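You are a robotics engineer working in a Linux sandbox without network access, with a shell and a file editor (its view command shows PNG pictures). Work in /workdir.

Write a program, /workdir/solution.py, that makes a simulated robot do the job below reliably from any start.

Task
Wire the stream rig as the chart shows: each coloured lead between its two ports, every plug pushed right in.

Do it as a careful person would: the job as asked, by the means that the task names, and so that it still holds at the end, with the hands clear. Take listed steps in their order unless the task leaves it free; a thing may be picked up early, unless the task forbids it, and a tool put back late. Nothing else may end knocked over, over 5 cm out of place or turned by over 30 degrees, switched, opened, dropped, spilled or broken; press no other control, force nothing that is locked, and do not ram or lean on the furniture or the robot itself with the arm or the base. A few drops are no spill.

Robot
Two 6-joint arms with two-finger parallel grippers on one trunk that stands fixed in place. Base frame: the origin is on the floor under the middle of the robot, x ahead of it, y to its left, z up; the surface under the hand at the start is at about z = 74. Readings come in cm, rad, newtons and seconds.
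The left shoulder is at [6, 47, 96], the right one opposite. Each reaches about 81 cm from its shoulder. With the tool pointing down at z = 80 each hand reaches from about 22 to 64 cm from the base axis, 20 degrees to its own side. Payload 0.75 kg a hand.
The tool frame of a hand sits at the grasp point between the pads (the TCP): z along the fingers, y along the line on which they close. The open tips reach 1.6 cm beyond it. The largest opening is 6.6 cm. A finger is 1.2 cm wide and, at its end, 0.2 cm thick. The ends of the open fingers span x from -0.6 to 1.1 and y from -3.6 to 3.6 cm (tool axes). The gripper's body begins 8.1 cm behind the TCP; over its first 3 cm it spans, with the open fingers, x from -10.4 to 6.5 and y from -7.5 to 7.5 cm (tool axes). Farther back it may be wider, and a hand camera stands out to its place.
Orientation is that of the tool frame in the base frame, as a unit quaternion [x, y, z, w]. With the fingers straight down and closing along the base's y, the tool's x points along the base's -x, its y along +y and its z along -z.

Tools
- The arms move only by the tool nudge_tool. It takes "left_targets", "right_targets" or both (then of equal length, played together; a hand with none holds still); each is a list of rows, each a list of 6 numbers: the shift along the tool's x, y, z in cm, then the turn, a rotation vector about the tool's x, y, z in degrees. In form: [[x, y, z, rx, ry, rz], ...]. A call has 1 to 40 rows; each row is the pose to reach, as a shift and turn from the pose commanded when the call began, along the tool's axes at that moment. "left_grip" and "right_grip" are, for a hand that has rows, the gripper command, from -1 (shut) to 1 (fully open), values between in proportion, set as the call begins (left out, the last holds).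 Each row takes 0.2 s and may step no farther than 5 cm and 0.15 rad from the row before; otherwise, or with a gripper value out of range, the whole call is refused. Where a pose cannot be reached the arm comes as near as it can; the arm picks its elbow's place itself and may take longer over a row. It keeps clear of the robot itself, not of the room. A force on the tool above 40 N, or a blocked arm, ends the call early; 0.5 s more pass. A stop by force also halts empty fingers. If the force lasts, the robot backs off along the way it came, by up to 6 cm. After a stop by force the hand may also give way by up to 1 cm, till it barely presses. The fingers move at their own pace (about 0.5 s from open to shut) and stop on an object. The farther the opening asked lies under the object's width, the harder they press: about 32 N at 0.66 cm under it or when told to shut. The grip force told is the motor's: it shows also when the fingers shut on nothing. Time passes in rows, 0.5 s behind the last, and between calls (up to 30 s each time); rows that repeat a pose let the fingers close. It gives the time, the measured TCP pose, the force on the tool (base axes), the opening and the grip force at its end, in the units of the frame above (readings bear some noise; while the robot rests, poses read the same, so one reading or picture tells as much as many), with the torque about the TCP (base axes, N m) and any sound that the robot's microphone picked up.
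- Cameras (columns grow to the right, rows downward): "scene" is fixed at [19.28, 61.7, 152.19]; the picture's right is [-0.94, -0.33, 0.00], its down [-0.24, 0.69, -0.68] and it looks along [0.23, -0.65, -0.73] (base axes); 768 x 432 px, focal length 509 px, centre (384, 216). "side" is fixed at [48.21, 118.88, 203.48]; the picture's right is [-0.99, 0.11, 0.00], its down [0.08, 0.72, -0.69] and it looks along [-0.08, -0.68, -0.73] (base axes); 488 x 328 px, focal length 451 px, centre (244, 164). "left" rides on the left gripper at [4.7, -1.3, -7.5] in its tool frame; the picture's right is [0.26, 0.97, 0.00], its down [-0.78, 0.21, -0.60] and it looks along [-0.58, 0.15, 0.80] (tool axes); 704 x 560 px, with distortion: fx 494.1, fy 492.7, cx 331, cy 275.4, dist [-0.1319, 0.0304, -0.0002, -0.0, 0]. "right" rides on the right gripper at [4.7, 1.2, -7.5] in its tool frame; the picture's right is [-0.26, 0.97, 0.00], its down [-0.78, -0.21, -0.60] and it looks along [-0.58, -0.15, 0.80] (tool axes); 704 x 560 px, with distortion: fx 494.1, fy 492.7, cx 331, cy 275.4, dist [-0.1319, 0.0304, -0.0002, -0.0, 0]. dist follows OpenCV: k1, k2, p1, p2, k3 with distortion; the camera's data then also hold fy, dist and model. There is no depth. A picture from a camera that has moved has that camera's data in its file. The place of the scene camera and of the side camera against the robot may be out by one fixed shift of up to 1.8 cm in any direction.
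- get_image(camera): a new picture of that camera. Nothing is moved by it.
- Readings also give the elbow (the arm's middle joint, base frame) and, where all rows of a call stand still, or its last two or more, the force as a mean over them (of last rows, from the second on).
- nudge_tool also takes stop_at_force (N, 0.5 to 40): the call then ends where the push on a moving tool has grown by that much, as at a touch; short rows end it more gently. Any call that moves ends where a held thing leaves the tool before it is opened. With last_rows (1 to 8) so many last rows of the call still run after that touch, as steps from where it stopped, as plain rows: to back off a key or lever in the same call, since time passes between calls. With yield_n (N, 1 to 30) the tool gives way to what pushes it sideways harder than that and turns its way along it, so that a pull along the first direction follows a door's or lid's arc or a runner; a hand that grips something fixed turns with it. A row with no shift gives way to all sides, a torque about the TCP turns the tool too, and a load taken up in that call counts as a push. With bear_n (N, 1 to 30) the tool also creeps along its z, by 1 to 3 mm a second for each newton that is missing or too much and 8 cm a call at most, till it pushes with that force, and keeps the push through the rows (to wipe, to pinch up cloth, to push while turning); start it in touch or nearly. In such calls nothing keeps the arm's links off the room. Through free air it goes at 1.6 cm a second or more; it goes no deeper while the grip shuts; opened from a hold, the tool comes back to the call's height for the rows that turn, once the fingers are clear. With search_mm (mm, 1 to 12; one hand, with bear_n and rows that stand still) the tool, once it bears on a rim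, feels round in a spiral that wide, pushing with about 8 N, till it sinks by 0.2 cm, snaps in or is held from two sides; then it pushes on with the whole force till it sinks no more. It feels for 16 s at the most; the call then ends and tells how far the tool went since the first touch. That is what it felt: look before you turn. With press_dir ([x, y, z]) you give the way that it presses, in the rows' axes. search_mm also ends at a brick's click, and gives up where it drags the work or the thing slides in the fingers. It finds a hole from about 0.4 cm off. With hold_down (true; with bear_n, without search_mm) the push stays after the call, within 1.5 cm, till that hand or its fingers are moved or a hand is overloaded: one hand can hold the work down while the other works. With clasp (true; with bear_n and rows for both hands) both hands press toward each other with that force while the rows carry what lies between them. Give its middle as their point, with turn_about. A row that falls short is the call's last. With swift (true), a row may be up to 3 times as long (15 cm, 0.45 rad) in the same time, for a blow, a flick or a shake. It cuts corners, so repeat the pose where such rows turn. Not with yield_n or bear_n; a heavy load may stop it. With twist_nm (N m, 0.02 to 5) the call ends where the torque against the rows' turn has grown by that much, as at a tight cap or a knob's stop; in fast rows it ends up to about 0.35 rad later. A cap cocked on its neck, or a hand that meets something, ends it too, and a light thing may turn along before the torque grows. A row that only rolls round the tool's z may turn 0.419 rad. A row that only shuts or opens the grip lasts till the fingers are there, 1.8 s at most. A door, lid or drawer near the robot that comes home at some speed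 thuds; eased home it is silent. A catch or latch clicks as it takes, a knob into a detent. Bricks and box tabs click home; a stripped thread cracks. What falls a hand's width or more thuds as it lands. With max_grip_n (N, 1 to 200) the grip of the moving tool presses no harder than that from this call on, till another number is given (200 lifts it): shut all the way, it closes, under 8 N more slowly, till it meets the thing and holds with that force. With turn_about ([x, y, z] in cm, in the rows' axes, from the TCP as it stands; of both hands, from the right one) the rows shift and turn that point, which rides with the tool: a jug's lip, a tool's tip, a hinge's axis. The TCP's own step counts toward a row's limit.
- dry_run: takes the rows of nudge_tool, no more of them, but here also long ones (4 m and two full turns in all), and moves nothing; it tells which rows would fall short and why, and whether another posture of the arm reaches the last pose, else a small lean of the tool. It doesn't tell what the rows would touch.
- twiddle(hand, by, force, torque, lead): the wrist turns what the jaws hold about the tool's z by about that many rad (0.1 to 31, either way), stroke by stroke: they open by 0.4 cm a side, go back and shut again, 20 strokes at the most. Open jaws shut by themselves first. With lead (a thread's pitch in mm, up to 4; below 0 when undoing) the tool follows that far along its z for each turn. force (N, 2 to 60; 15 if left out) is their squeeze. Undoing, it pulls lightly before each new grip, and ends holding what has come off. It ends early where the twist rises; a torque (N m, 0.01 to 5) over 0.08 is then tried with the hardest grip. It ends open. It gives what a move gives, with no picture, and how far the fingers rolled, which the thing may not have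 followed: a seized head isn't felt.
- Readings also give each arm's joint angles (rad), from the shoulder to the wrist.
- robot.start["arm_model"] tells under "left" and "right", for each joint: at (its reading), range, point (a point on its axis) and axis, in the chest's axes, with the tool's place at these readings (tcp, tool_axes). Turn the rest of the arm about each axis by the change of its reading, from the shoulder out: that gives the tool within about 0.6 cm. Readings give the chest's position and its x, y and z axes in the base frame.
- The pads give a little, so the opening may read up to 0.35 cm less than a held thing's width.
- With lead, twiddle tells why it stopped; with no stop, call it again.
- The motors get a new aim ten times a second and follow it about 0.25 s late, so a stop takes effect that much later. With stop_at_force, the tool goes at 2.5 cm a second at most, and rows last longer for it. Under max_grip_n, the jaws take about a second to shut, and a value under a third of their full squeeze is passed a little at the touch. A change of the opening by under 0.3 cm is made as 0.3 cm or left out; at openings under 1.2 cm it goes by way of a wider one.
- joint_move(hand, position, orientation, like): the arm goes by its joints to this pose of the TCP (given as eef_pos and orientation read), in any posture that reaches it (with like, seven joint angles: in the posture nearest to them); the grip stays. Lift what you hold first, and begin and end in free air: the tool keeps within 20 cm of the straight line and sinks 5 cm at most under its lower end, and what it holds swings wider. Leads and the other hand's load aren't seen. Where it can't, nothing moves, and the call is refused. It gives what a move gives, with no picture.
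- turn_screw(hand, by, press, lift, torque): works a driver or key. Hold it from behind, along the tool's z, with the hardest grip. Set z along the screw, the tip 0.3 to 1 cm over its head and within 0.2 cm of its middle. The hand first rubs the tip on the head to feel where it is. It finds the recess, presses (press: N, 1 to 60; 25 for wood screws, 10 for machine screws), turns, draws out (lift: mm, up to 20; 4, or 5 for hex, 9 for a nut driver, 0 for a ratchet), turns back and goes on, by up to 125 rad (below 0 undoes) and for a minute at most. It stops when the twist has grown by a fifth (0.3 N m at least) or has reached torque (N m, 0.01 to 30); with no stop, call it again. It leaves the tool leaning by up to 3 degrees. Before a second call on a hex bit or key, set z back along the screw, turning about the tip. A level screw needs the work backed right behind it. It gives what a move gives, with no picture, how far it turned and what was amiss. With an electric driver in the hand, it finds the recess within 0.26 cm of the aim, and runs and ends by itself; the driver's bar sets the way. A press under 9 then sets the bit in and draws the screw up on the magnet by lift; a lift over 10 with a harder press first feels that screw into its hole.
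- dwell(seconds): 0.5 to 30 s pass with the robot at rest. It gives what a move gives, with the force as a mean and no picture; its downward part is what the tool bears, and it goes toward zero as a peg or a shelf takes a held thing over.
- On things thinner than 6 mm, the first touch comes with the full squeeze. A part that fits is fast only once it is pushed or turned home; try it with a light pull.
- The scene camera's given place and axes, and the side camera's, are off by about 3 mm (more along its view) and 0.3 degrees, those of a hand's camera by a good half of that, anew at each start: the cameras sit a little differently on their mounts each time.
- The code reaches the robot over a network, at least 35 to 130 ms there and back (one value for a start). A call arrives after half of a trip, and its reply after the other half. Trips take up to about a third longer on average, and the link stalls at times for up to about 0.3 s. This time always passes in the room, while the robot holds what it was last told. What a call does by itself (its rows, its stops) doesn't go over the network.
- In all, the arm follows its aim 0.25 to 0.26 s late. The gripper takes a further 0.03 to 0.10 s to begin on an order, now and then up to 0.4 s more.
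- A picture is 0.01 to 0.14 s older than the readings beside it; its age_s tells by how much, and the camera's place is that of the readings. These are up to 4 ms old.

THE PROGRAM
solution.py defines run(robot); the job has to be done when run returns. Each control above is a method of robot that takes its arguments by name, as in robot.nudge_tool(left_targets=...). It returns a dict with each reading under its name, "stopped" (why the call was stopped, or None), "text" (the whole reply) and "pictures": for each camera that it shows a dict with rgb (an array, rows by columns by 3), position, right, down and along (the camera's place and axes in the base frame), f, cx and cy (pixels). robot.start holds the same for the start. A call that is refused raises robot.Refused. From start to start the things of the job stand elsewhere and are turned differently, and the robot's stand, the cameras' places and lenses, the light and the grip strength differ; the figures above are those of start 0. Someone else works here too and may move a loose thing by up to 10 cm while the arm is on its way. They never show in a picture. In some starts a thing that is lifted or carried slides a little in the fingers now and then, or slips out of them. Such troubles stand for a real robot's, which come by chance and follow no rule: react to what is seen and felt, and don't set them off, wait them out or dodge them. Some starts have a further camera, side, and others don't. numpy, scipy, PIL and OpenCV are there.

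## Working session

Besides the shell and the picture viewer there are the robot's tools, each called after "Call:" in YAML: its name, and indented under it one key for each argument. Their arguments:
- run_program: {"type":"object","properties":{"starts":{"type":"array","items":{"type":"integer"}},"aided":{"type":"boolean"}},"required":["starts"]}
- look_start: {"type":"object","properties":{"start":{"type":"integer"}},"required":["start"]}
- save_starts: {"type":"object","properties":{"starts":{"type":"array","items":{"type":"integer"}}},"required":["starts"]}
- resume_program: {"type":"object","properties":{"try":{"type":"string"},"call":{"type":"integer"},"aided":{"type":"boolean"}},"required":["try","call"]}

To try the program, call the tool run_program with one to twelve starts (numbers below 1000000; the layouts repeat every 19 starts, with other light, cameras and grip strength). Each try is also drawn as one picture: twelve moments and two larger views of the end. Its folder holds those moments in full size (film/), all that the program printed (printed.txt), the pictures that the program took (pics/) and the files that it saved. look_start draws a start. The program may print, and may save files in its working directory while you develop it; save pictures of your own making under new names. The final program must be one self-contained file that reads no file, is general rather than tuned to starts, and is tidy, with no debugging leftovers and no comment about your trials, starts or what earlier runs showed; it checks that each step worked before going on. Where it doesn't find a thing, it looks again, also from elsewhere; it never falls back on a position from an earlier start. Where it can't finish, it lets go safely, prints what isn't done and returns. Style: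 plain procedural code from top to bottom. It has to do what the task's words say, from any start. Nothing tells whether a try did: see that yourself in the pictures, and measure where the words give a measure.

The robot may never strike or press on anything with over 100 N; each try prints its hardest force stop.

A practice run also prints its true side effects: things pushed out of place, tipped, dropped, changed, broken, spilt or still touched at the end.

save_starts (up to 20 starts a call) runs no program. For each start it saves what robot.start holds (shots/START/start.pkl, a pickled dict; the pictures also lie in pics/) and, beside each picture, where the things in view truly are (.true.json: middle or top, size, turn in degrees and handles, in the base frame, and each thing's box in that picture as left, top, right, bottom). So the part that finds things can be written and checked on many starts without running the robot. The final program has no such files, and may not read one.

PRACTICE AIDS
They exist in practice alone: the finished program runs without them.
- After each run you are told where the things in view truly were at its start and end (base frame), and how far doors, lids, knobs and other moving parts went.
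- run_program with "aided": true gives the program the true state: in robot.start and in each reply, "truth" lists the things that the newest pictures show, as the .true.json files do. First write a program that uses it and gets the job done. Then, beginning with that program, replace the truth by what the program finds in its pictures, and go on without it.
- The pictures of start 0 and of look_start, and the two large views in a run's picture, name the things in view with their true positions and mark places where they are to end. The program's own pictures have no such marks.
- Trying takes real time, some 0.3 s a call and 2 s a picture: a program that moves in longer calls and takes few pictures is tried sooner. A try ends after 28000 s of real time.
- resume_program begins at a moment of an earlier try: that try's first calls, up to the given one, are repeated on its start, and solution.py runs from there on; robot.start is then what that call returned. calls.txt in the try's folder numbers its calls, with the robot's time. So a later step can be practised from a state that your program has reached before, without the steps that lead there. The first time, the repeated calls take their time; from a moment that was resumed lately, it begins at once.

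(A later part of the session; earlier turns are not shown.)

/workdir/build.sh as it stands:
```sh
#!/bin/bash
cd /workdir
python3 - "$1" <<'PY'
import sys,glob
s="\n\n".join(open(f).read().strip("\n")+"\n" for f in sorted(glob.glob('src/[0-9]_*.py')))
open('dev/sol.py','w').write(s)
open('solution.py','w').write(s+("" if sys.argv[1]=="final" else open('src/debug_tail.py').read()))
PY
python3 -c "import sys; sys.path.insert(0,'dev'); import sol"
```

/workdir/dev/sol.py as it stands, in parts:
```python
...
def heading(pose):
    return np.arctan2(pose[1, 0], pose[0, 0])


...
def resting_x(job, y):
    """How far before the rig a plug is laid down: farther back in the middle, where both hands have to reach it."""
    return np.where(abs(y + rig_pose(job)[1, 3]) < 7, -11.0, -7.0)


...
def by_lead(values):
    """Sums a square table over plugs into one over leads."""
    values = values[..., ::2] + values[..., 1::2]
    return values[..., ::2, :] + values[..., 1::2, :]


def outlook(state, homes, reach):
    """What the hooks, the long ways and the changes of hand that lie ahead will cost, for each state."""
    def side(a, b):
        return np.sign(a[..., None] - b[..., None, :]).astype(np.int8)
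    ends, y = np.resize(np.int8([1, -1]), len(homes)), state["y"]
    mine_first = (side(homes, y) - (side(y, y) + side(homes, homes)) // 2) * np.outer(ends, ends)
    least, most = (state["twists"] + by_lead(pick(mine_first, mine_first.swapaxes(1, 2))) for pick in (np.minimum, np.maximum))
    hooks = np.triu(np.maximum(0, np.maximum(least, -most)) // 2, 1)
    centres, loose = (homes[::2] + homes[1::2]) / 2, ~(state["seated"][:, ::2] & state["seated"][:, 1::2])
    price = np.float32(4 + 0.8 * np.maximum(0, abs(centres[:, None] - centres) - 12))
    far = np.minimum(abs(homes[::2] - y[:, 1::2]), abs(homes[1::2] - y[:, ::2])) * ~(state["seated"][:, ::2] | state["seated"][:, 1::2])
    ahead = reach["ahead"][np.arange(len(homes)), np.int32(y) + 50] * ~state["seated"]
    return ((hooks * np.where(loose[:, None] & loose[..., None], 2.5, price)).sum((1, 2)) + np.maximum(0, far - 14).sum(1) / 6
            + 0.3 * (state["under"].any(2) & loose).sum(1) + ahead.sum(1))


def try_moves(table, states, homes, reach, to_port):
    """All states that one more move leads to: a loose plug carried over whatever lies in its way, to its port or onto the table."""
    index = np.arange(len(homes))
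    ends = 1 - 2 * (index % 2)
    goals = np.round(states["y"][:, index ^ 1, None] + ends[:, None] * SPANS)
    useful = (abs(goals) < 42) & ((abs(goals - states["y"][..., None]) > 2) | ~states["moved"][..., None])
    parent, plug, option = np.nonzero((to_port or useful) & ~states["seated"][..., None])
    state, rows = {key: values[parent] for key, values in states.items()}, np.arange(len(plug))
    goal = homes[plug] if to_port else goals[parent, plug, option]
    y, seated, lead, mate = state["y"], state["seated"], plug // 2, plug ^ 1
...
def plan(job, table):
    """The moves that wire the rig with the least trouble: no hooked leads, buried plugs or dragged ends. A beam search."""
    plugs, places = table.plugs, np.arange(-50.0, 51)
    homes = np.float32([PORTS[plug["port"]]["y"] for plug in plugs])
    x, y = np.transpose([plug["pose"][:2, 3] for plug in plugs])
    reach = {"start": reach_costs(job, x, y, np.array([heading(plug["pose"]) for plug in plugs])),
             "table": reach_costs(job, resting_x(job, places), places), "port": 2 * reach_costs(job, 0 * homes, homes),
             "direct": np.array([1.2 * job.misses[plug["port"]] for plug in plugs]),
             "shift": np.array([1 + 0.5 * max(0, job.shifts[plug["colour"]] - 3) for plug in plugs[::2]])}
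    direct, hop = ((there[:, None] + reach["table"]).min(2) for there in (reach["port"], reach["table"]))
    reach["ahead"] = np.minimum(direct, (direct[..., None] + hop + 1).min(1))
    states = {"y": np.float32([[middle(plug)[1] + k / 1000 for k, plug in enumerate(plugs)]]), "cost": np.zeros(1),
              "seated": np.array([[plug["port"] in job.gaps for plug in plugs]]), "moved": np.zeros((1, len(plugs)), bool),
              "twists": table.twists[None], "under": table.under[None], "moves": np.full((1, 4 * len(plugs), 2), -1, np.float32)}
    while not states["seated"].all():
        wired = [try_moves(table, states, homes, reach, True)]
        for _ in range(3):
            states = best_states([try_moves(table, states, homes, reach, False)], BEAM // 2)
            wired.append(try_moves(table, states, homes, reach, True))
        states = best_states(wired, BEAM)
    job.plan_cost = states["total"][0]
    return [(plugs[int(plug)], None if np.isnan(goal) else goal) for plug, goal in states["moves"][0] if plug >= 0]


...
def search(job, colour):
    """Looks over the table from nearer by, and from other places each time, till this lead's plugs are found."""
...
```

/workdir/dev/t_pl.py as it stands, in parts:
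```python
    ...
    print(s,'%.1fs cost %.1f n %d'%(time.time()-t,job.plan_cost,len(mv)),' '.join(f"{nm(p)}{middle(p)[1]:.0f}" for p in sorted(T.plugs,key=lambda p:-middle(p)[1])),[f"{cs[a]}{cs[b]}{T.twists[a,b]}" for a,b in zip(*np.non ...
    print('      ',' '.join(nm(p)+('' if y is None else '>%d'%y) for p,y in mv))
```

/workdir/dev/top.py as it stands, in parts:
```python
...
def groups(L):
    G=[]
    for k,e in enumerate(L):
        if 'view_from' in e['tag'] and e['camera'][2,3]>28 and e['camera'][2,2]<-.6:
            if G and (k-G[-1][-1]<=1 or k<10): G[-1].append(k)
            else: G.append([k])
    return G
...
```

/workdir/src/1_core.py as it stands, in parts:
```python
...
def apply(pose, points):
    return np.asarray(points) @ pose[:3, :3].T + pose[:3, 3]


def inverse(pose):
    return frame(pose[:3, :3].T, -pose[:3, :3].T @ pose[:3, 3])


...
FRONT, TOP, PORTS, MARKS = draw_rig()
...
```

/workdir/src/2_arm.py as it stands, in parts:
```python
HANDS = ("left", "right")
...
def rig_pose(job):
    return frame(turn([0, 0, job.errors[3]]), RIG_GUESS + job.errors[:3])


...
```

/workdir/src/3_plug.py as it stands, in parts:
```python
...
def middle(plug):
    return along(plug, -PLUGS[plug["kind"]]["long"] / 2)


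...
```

View /workdir/view/a.png

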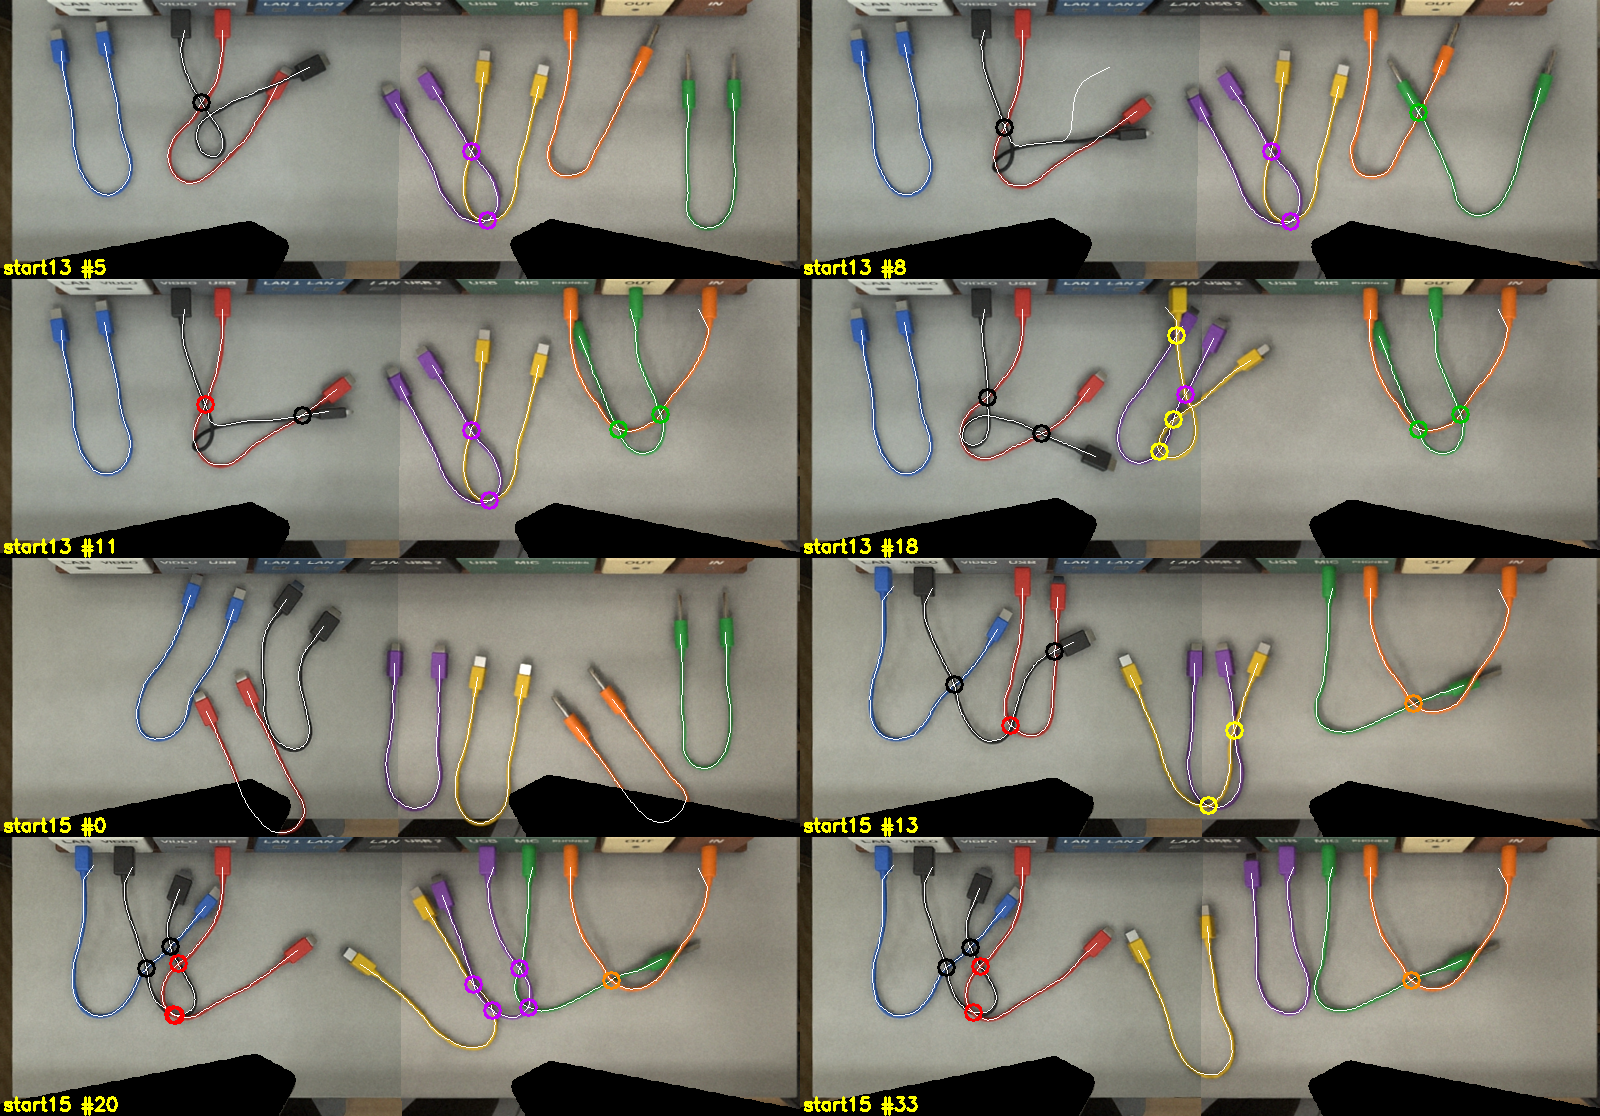

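```bash
cd /workdir; cat > src/5_plan.py <<'EOF'
SPANS = np.arange(6.5, 19, 2)
LEAST_SPAN, DRAG_SPAN = 7, 15.5
BEAM = 200


def resting_x(job, y):
    """How far before the rig a plug is laid down: farther back in the middle, where both hands have to reach it."""
    return np.where(abs(y + rig_pose(job)[1, 3]) < 7, -11.0, -7.5)


def foremost(span):
    """How near the rig the cable lets a plug lie that is this far beside its mate."""
    return np.minimum(-3, np.sqrt(np.maximum(225 - (span - 2) ** 2, 9)) - 16)


def splay(span, behind):
    """How far the springy cable turns a loose plug outward that lies this far beside and behind its mate."""
    return np.clip(0.075 * span + 0.045 * behind - 0.28, 0, 1.05)


def reach_costs(job, x, y, yaw=0.0):
    """A rough cost for holding a plug with its middle at these places, for each hand and lean (the last axis)."""
    costs = []
    for hand in HANDS:
        shoulder = apply(inverse(rig_pose(job)), job.arms[hand]["points"][1])
        for back, awkward in ((5.5, 0), (9.5, 0.05), (14, 0.3)):
            stretch = np.hypot(x - back * np.cos(yaw) - shoulder[0], y - back * np.sin(yaw) - shoulder[1])
            costs.append(awkward + np.where(stretch < 59, np.maximum(0, stretch - 55) ** 2 / 12, 12))
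    return np.stack(costs, -1)


def shadows(homes):
    """For each plug, how badly its half of the finished lead would bury another plug at each centimetre of the table."""
    x, y = np.meshgrid(np.arange(-32, 1), np.arange(-50, 51), indexing="ij")
    bend, found = np.linspace(0, np.pi / 2, 16), []
    for home, mate in zip(homes, homes[np.arange(len(homes)) ^ 1]):
        half = (mate - home) / 2
        line = np.c_[np.r_[-1:-8:-1, -8 - (np.sqrt(225 - half ** 2) - 4.5) * np.sin(bend)], home + half * np.r_[np.zeros(7), 1 - np.cos(bend)]]
        found.append(np.clip(1 - np.hypot(x[..., None] - line[:, 0], y[..., None] - line[:, 1]).min(2) / 3, 0, 1) * np.where(x > -5, 1.6, 1))
    return np.float32(found)


def shaded(shadow, plugs, x, y, yaw):
    """How far these plugs' shadows fall on the middle or the tip of plugs that lie at these places."""
    return np.max([shadow[plugs, np.int32(np.clip(x + ahead * np.cos(yaw) + 32.5, 0, 32)), np.int32(np.clip(y + ahead * np.sin(yaw) + 50.5, 0, 100))] * weight
                   for ahead, weight in ((0, 1), (2.5, 0.6))], 0)


def by_lead(values):
    """Sums a square table over plugs into one over leads."""
    values = values[..., ::2] + values[..., 1::2]
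    return values[..., ::2, :] + values[..., 1::2, :]


def outlook(state, rig):
    """What the hooks, the long ways and the changes of hand that lie ahead will cost, for each state."""
    def side(a, b):
        return np.sign(a[..., None] - b[..., None, :]).astype(np.int8)
    y, homes, seated = state["y"], rig.homes, state["seated"]
    mine_first = (side(homes, y) - (side(y, y) + side(homes, homes)) // 2) * np.outer(rig.ends, rig.ends)
    least, most = (state["twists"] + by_lead(pick(mine_first, mine_first.swapaxes(1, 2))) for pick in (np.minimum, np.maximum))
    hooks = np.triu(np.maximum(0, np.maximum(least, -most)) // 2, 1)
    centres, loose = (homes[::2] + homes[1::2]) / 2, ~(seated[:, ::2] & seated[:, 1::2])
    price = np.float32(1.3 + 0.7 * np.maximum(0, abs(centres[:, None] - centres) - 14))
    far = np.minimum(abs(homes[::2] - y[:, 1::2]), abs(homes[1::2] - y[:, ::2])) * ~(seated[:, ::2] | seated[:, 1::2])
    ahead = rig.ahead[np.arange(len(homes)), np.int32(np.clip(y + 50.5, 0, 100))] * ~seated
    return ((hooks * np.where(loose[:, None] & loose[..., None], np.minimum(price, 4), price)).sum((1, 2)) + np.maximum(0, far - 16).sum(1) / 10
            + 0.2 * (state["under"].any(2) & loose).sum(1) + ahead.sum(1))


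def pass_by(state, rig, plug, goal):
    """Takes a plug across to this y in each state; gives how often, and in which sense, it passes each other lead."""
    rows, y = np.arange(len(plug)), state["y"]
    passed = np.int8((np.sign(goal[:, None] - y) - np.sign(y[rows, plug, None] - y)) / 2) * rig.ends[plug, None] * rig.ends
    y[rows, plug] = goal
    passed[rows, plug] = passed[rows, plug ^ 1] = 0
    return passed


def try_moves(job, rig, states, to_port):
    """All states that one more move leads to: a loose plug carried over whatever lies in its way, to its port or onto the table."""
    index = np.arange(len(rig.homes))
    goals = states["y"][:, index ^ 1, None] + rig.ends[:, None] * SPANS
    changed = np.hypot(goals - states["y"][..., None], resting_x(job, goals) - states["x"][..., None]) > 3
    useful = (abs(goals) < 42) & (changed | (rig.awkward & ~states["moved"])[..., None])
    parent, plug, option = np.nonzero((to_port or useful) & ~states["seated"][..., None])
    state, rows = {key: values[parent] for key, values in states.items()}, np.arange(len(plug))
    x, y, yaw, seated, moved = (state[key] for key in ("x", "y", "yaw", "seated", "moved"))
    lead, mate, end = plug // 2, plug ^ 1, rig.ends[plug]
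    goal = rig.homes[plug] if to_port else goals[parent, plug, option] + plug / 1000
    span = (goal - y[rows, mate]) * end
    follows = ~seated[rows, mate] & (span > 2)
    rest = np.where(follows, np.clip(span, LEAST_SPAN, DRAG_SPAN), span)
    goal_x = 0 * goal - 1.4 if to_port else np.minimum(resting_x(job, goal), foremost(rest))
    mate_x = np.where(follows, np.minimum(x[rows, mate] + 0.45 * (goal_x - x[rows, plug]), foremost(rest)), x[rows, mate])
    goal_yaw = end * splay(rest, mate_x - goal_x) * (not to_port)
    reach = reach_costs(job, x[rows, plug], y[rows, plug], yaw[rows, plug]) + (1 + to_port) * reach_costs(job, goal_x, goal, goal_yaw)
    inside = (y[:, ::2] + 1 > y[rows, plug, None]) & (y[:, 1::2] - 1 < y[rows, plug, None])
    unfinished = ~(seated[:, ::2] & seated[:, 1::2])
    state["cost"] += (reach.min(1) + (not to_port) * rig.shifts[plug] + 8 * (span < 2) + 0.15 * np.maximum(0, span - rest)
                      + rig.misses[plug] * (~moved.any(1) + to_port * ~moved[rows, plug]) + ~moved[rows, plug] * (rig.crowded[plug] * ~moved).sum(1)
                      + (state["under"][rows, lead] * (0.2 + 0.3 * inside + 0.4 * unfinished)).sum(1)
                      + 0.06 * (unfinished & (moved[:, ::2] | moved[:, 1::2] | seated[:, ::2] | seated[:, 1::2])).sum(1))
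    over, under = pass_by(state, rig, plug, goal), pass_by(state, rig, mate, np.where(follows, goal - end * rest, y[rows, mate]))
    x[rows, plug], x[rows, mate], yaw[rows, plug] = goal_x, mate_x, goal_yaw
    yaw[rows, mate] = np.where(follows, -end * splay(rest, goal_x - mate_x), yaw[rows, mate])
    others = ~seated & (index != plug[:, None])
    if to_port:
        state["cost"] += 2.5 * (shaded(rig.shadow, plug[:, None], x, y, yaw) * others).sum(1)
    else:
        state["cost"] += (0.8 * shaded(rig.shadow, index, goal_x[:, None], goal[:, None], goal_yaw[:, None]) * seated
                          + 2.5 * np.maximum(0, 1 - np.hypot((x - goal_x[:, None]) / 2.5, y - goal[:, None]) / 3.5) * others).sum(1)
    state["cost"] += 2 * follows * (shaded(rig.shadow, index, mate_x[:, None], y[rows, mate, None], yaw[rows, mate, None]) * seated).sum(1)
    seated[rows, plug], moved[rows, plug] = to_port, True
    twists = state["twists"][rows, lead] + (over - under)[:, ::2] + (over - under)[:, 1::2]
    centres, halves = (y[:, ::2] + y[:, 1::2]) / 2, (y[:, ::2] - y[:, 1::2]) / 2
    apart = abs(centres - centres[rows, lead, None])
    touching = apart - halves - halves[rows, lead, None] < 3
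    state["cost"] += 0.4 * ((abs(twists) > 1) * np.maximum(0, apart - 16)).sum(1) + 1.2 * abs(under).sum(1)
    state["twists"][rows, lead] = state["twists"][rows, :, lead] = twists
    state["under"][rows, lead] &= touching
    state["under"][rows, :, lead] = (state["under"][rows, :, lead] | (over[:, ::2] != 0) | (over[:, 1::2] != 0)) & touching
    state["moves"][rows, (state["moves"][..., 0] < 0).argmax(1)] = np.c_[plug, goal_x, goal, goal_yaw * (np.nan if to_port else 1)]
    return state | {"total": state["cost"] + outlook(state, rig)}


def best_states(groups, count):
    states = {key: np.concatenate([group[key] for group in groups]) for key in groups[0]}
    order = np.argsort(states["total"])
    traits = np.c_[states["y"].round(), states["seated"], states["twists"].reshape(len(order), states["twists"].shape[1] ** 2)][order]
    keep = order[np.sort(np.unique((traits @ np.sin(np.arange(traits.shape[1]) + 1)).round(6), return_index=True)[1])[:count]]
    return {key: values[keep] for key, values in states.items()}


def plan(job, table):
    """The moves that wire the rig with the least trouble: no hooked leads, buried plugs or dragged ends. A beam search."""
    plugs, places = table.plugs, np.arange(-50.0, 51)
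    ports = [plug["port"] for plug in plugs]
    homes, misses = np.float32([PORTS[port]["y"] for port in ports]), np.array([job.misses[port] for port in ports])
    at_port, on_table = 2 * reach_costs(job, -1.4, homes), reach_costs(job, resting_x(job, places), places)
    direct, hop = ((there[:, None] + on_table).min(2) for there in (at_port, on_table))
    rig = SimpleNamespace(homes=homes, ends=np.resize(np.int8([1, -1]), len(plugs)), shadow=shadows(homes), crowded=table.crowded, misses=0.8 * misses,
                          awkward=misses > 0, shifts=np.array([1.3 + 0.7 * job.shifts[port] for port in ports]),
                          ahead=np.minimum(direct, (direct[..., None] + hop + 1.3).min(1)))
    x, y, _ = np.float32([[middle(plug) for plug in plugs]]).transpose(2, 0, 1)
    states = {"x": x, "y": y, "yaw": np.float32([[heading(plug["pose"]) for plug in plugs]]), "cost": np.zeros(1),
              "seated": np.array([[port in job.gaps for port in ports]]), "moved": np.zeros((1, len(plugs)), bool),
              "twists": table.twists[None], "under": table.under[None], "moves": np.full((1, 4 * len(plugs), 4), -1, np.float32)}
    while not states["seated"].all():
        wired = [try_moves(job, rig, states, True)]
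        for _ in range(3):
            states = best_states([try_moves(job, rig, states, False)], BEAM // 2)
            wired.append(try_moves(job, rig, states, True))
        states = best_states(wired, BEAM)
    job.plan_cost = states["total"][0] if "total" in states else 0
    return [(plugs[int(move[0])], None if np.isnan(move[3]) else move[1:]) for move in states["moves"][0] if move[0] >= 0]
EOF
./build.sh final; cd dev; sed -i "s/('' if y is None else '>%d'%y)/('' if y is None else '>%d'%y[1])/" t_pl.py; sed -i 's/print(s,.%.1fs cost/print(s,"(%.0f,%.0f)"%tuple(rig_pose(job)[:2,3]),\x27%.1fs cost/' t_pl.py; OMP_NUM_THREADS=1 python3 t_pl.py $(seq 0 18) 2>&1 | cut -c1-330
```

```text
0 (53,2) 0.8s cost 36.5 n 19 Bl26 Br21 Rl15 Kl14 Rr10 Kr9 Pl1 Pr-3 Yl-9 Yr-14 Ol-19 Or-24 Gl-29 Gr-33 ['RP2', 'RK-3']
       Yl>4 Gl Gr Or Ol Bl Kl Kr Rl Br Yl>7 Yr Rr>5 Yl Pr Pl>7 Rr>11 Pl Rr
1 (49,-8) 0.8s cost 16.7 n 18 Bl34 Br30 Rl21 Rr17 Kl11 Kr6 Pl1 Pr-4 Yl-10 Yr-13 Ol-22 Or-26 Gl-33 Gr-38 []
       Bl Rl Br Ol Kl>24 Kr>18 Kl Kr Yl Yr Or>-30 Gl Gr Or Pr Pl Rr>1 Rr
2 (54,-8) 0.7s cost 27.8 n 18 Bl37 Br32 Rl24 Rr19 Kl11 Kr6 Pl0 Pr-6 Yl-11 Yr-15 Ol-20 Or-25 Gl-30 Gr-35 ['YP-2']
       Rr>9 Rl Ol Bl Yl>-8 Pr Pl Rr>1 Rr Kl Kr Br Yl Yr Gl Gr>-21 Or Gr
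3 (49,-3) 0.8s cost 22.1 n 16 Bl38 Br33 Rl22 Rr17 Kl13 Pl7 Kr7 Pr2 Yl-3 Yr-8 Ol-19 Or-23 Gl-31 Gr-36 ['PK-1']
       Gl Gr Or Ol Rl Rr>1 Bl Br>20 Kl Kr Rr Br Yl Pr Yr Pl
4 (54,2) 0.8s cost 17.3 n 16 Bl24 Rl23 Br19 Rr18 Kl12 Kr7 Pl0 Yl-2 Pr-5 Yr-7 Ol-20 Or-25 Gl-32 Gr-37 ['RB-1', 'YP1']
       Ol Or>-30 Gl Gr Or Bl Kl Kr Pr Yl Yr Pl Br>28 Rl Br Rr
5 (53,1) 0.7s cost 28.9 n 16 Bl35 Br31 Rl25 Rr20 Kl14 Kr8 Pl2 Pr-3 Yl-7 Yr-12 Ol-18 Or-23 Gl-29 Gr-34 ['PK-2']
       Kr>1 Yl>4 Yl Yr Ol Gl Or Gr Pr Pl Bl Kl Kr Rr Rl Br
6 (49,7) 0.7s cost 17.2 n 15 Rl24 Bl22 Rr19 Br17 Kl11 Kr6 Pl1 Pr-4 Yl-9 Yr-14 Ol-18 Or-23 Gl-35 Gr-40 ['RB1']
       Kl Yl Kr Ol Yr Pr Pl Or>-30 Gl Gr Or Br Rr Bl Rl
7 (54,-4) 0.8s cost 27.7 n 16 Bl33 Br28 Rl22 Rr17 Kl12 Kr7 Pl0 Pr-5 Yl-6 Yr-11 Ol-19 Or-24 Gl-33 Gr-38 []
       Or>-29 Ol Bl Gl Gr Or Kl Kr Rl Yl>7 Yr Yl Pr Pl Rr Br
8 (49,-3) 0.7s cost 31.5 n 18 Bl33 Br28 Rl20 Rr15 Kl11 Pl10 Kr7 Pr4 Yl-7 Yr-12 Ol-19 Or-24 Gl-35 Gr-40 ['PK1']
       Gl Gr Or Ol Yl>0 Bl Pr Pl Rl Rr>3 Kl Kr Br Yr>-8 Yl>8 Rr Yr Yl
9 (49,-8) 0.8s cost 21.9 n 18 Bl35 Br30 Rl24 Rr19 Kl12 Kr7 Pl0 Pr-2 Yl-9 Yr-13 Ol-21 Or-26 Gl-31 Gr-36 []
       Rr>15 Rl Ol Bl Or>-30 Gl Gr Or Pr Pl Rr>3 Rr Br>18 Kl Kr Br Yl Yr
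10 (53,-3) 0.8s cost 50.5 n 18 Bl34 Br29 Rl21 Rr17 Kl11 Pl10 Kr6 Pr5 Yl-2 Yr-6 Ol-22 Or-27 Gl-36 Gr-40 ['PK3']
       Or>-30 Ol Kr>2 Bl Gl Gr Or Rl Yl>6 Br Yr Pr>-8 Kr Kl Pl Rr Pr Yl
11 (54,-3) 0.8s cost 36.7 n 19 Bl36 Br31 Rl26 Rr20 Kl14 Kr9 Pl4 Pr-1 Yl-6 Yr-12 Ol-12 Or-17 Gl-30 Gr-35 []
       Or>-22 Ol Gl Or Gr Rr>7 Rl Bl Br>18 Kl Kr Br Yl>2 Yr>-3 Yl Pr Pl Rr Yr
12 (54,2) 0.7s cost 18.9 n 18 Bl39 Br34 Rl25 Rr20 Kl13 Kr8 Pl2 Pr-2 Yl-8 Yr-14 Ol-18 Gl-22 Or-23 Gr-27 ['OG-1']
       Rr>16 Rl Gr Or Kl>26 Kr Kl Yl>4 Yl Gl Ol Yr Pr Pl Rr Br>28 Bl Br
13 (49,-8) 0.6s cost 14.0 n 17 Bl39 Br34 Rl20 Rr15 Kl13 Kr8 Pl1 Pr-4 Yl-10 Yr-16 Ol-19 Or-24 Gl-33 Gr-38 []
       Kl Kr Yl Yr Pr Pl Rl Rr>1 Rr Br>28 Bl Br Or>-29 Ol Gl Gr Or
14 (53,3) 0.8s cost 17.0 n 14 Bl35 Br30 Rl22 Rr17 Kl13 Kr8 Pl2 Pr-3 Yl-6 Yr-12 Ol-20 Or-24 Gl-28 Gr-33 []
       Gl Gr Or Ol Bl Kl Kr Yl Yr Pr Pl Rl Rr Br
15 (49,-8) 0.8s cost 14.2 n 16 Bl24 Rl22 Br19 Rr18 Kl13 Kr9 Pl1 Pr-4 Yl-9 Yr-14 Ol-20 Or-24 Gl-32 Gr-37 ['RB-1']
       Bl Kl Kr Yl Yr Pr Pl Rl Rr>1 Rr Br Ol Gl Gr>-21 Or Gr
16 (54,2) 0.8s cost 34.2 n 16 Bl32 Br27 Rl21 Rr16 Kl13 Pl1 Pr-4 Yl-9 Yr-15 Ol-19 Or-24 Gl-27 Gr-32 Kr-51 []
       Yl>3 Yl Yr Gl Gr Or Ol Pr Pl Bl Rl Br>20 Kr Kl Rr Br
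17 (54,2) 0.7s cost 22.0 n 18 Bl39 Br34 Rl25 Rr20 Kl15 Kr9 Pl5 Pr0 Yl-8 Yr-13 Ol-21 Or-26 Gl-31 Gr-36 []
       Ol Or>-30 Yl>3 Yr>-2 Gl Gr Or Kl Yl Pr Pl Yr Kr Rr Rl Br>28 Bl Br
18 (54,1) 0.8s cost 19.7 n 16 Bl37 Br32 Rl24 Rr19 Kl12 Kr8 Pl2 Pr-2 Yl-7 Yr-12 Ol-21 Or-26 Gl-34 Gr-39 []
       Ol Or>-30 Gl Gr Or Bl Kl Yl Yr Pr>-8 Kr Pl Pr Rr Rl Br
```

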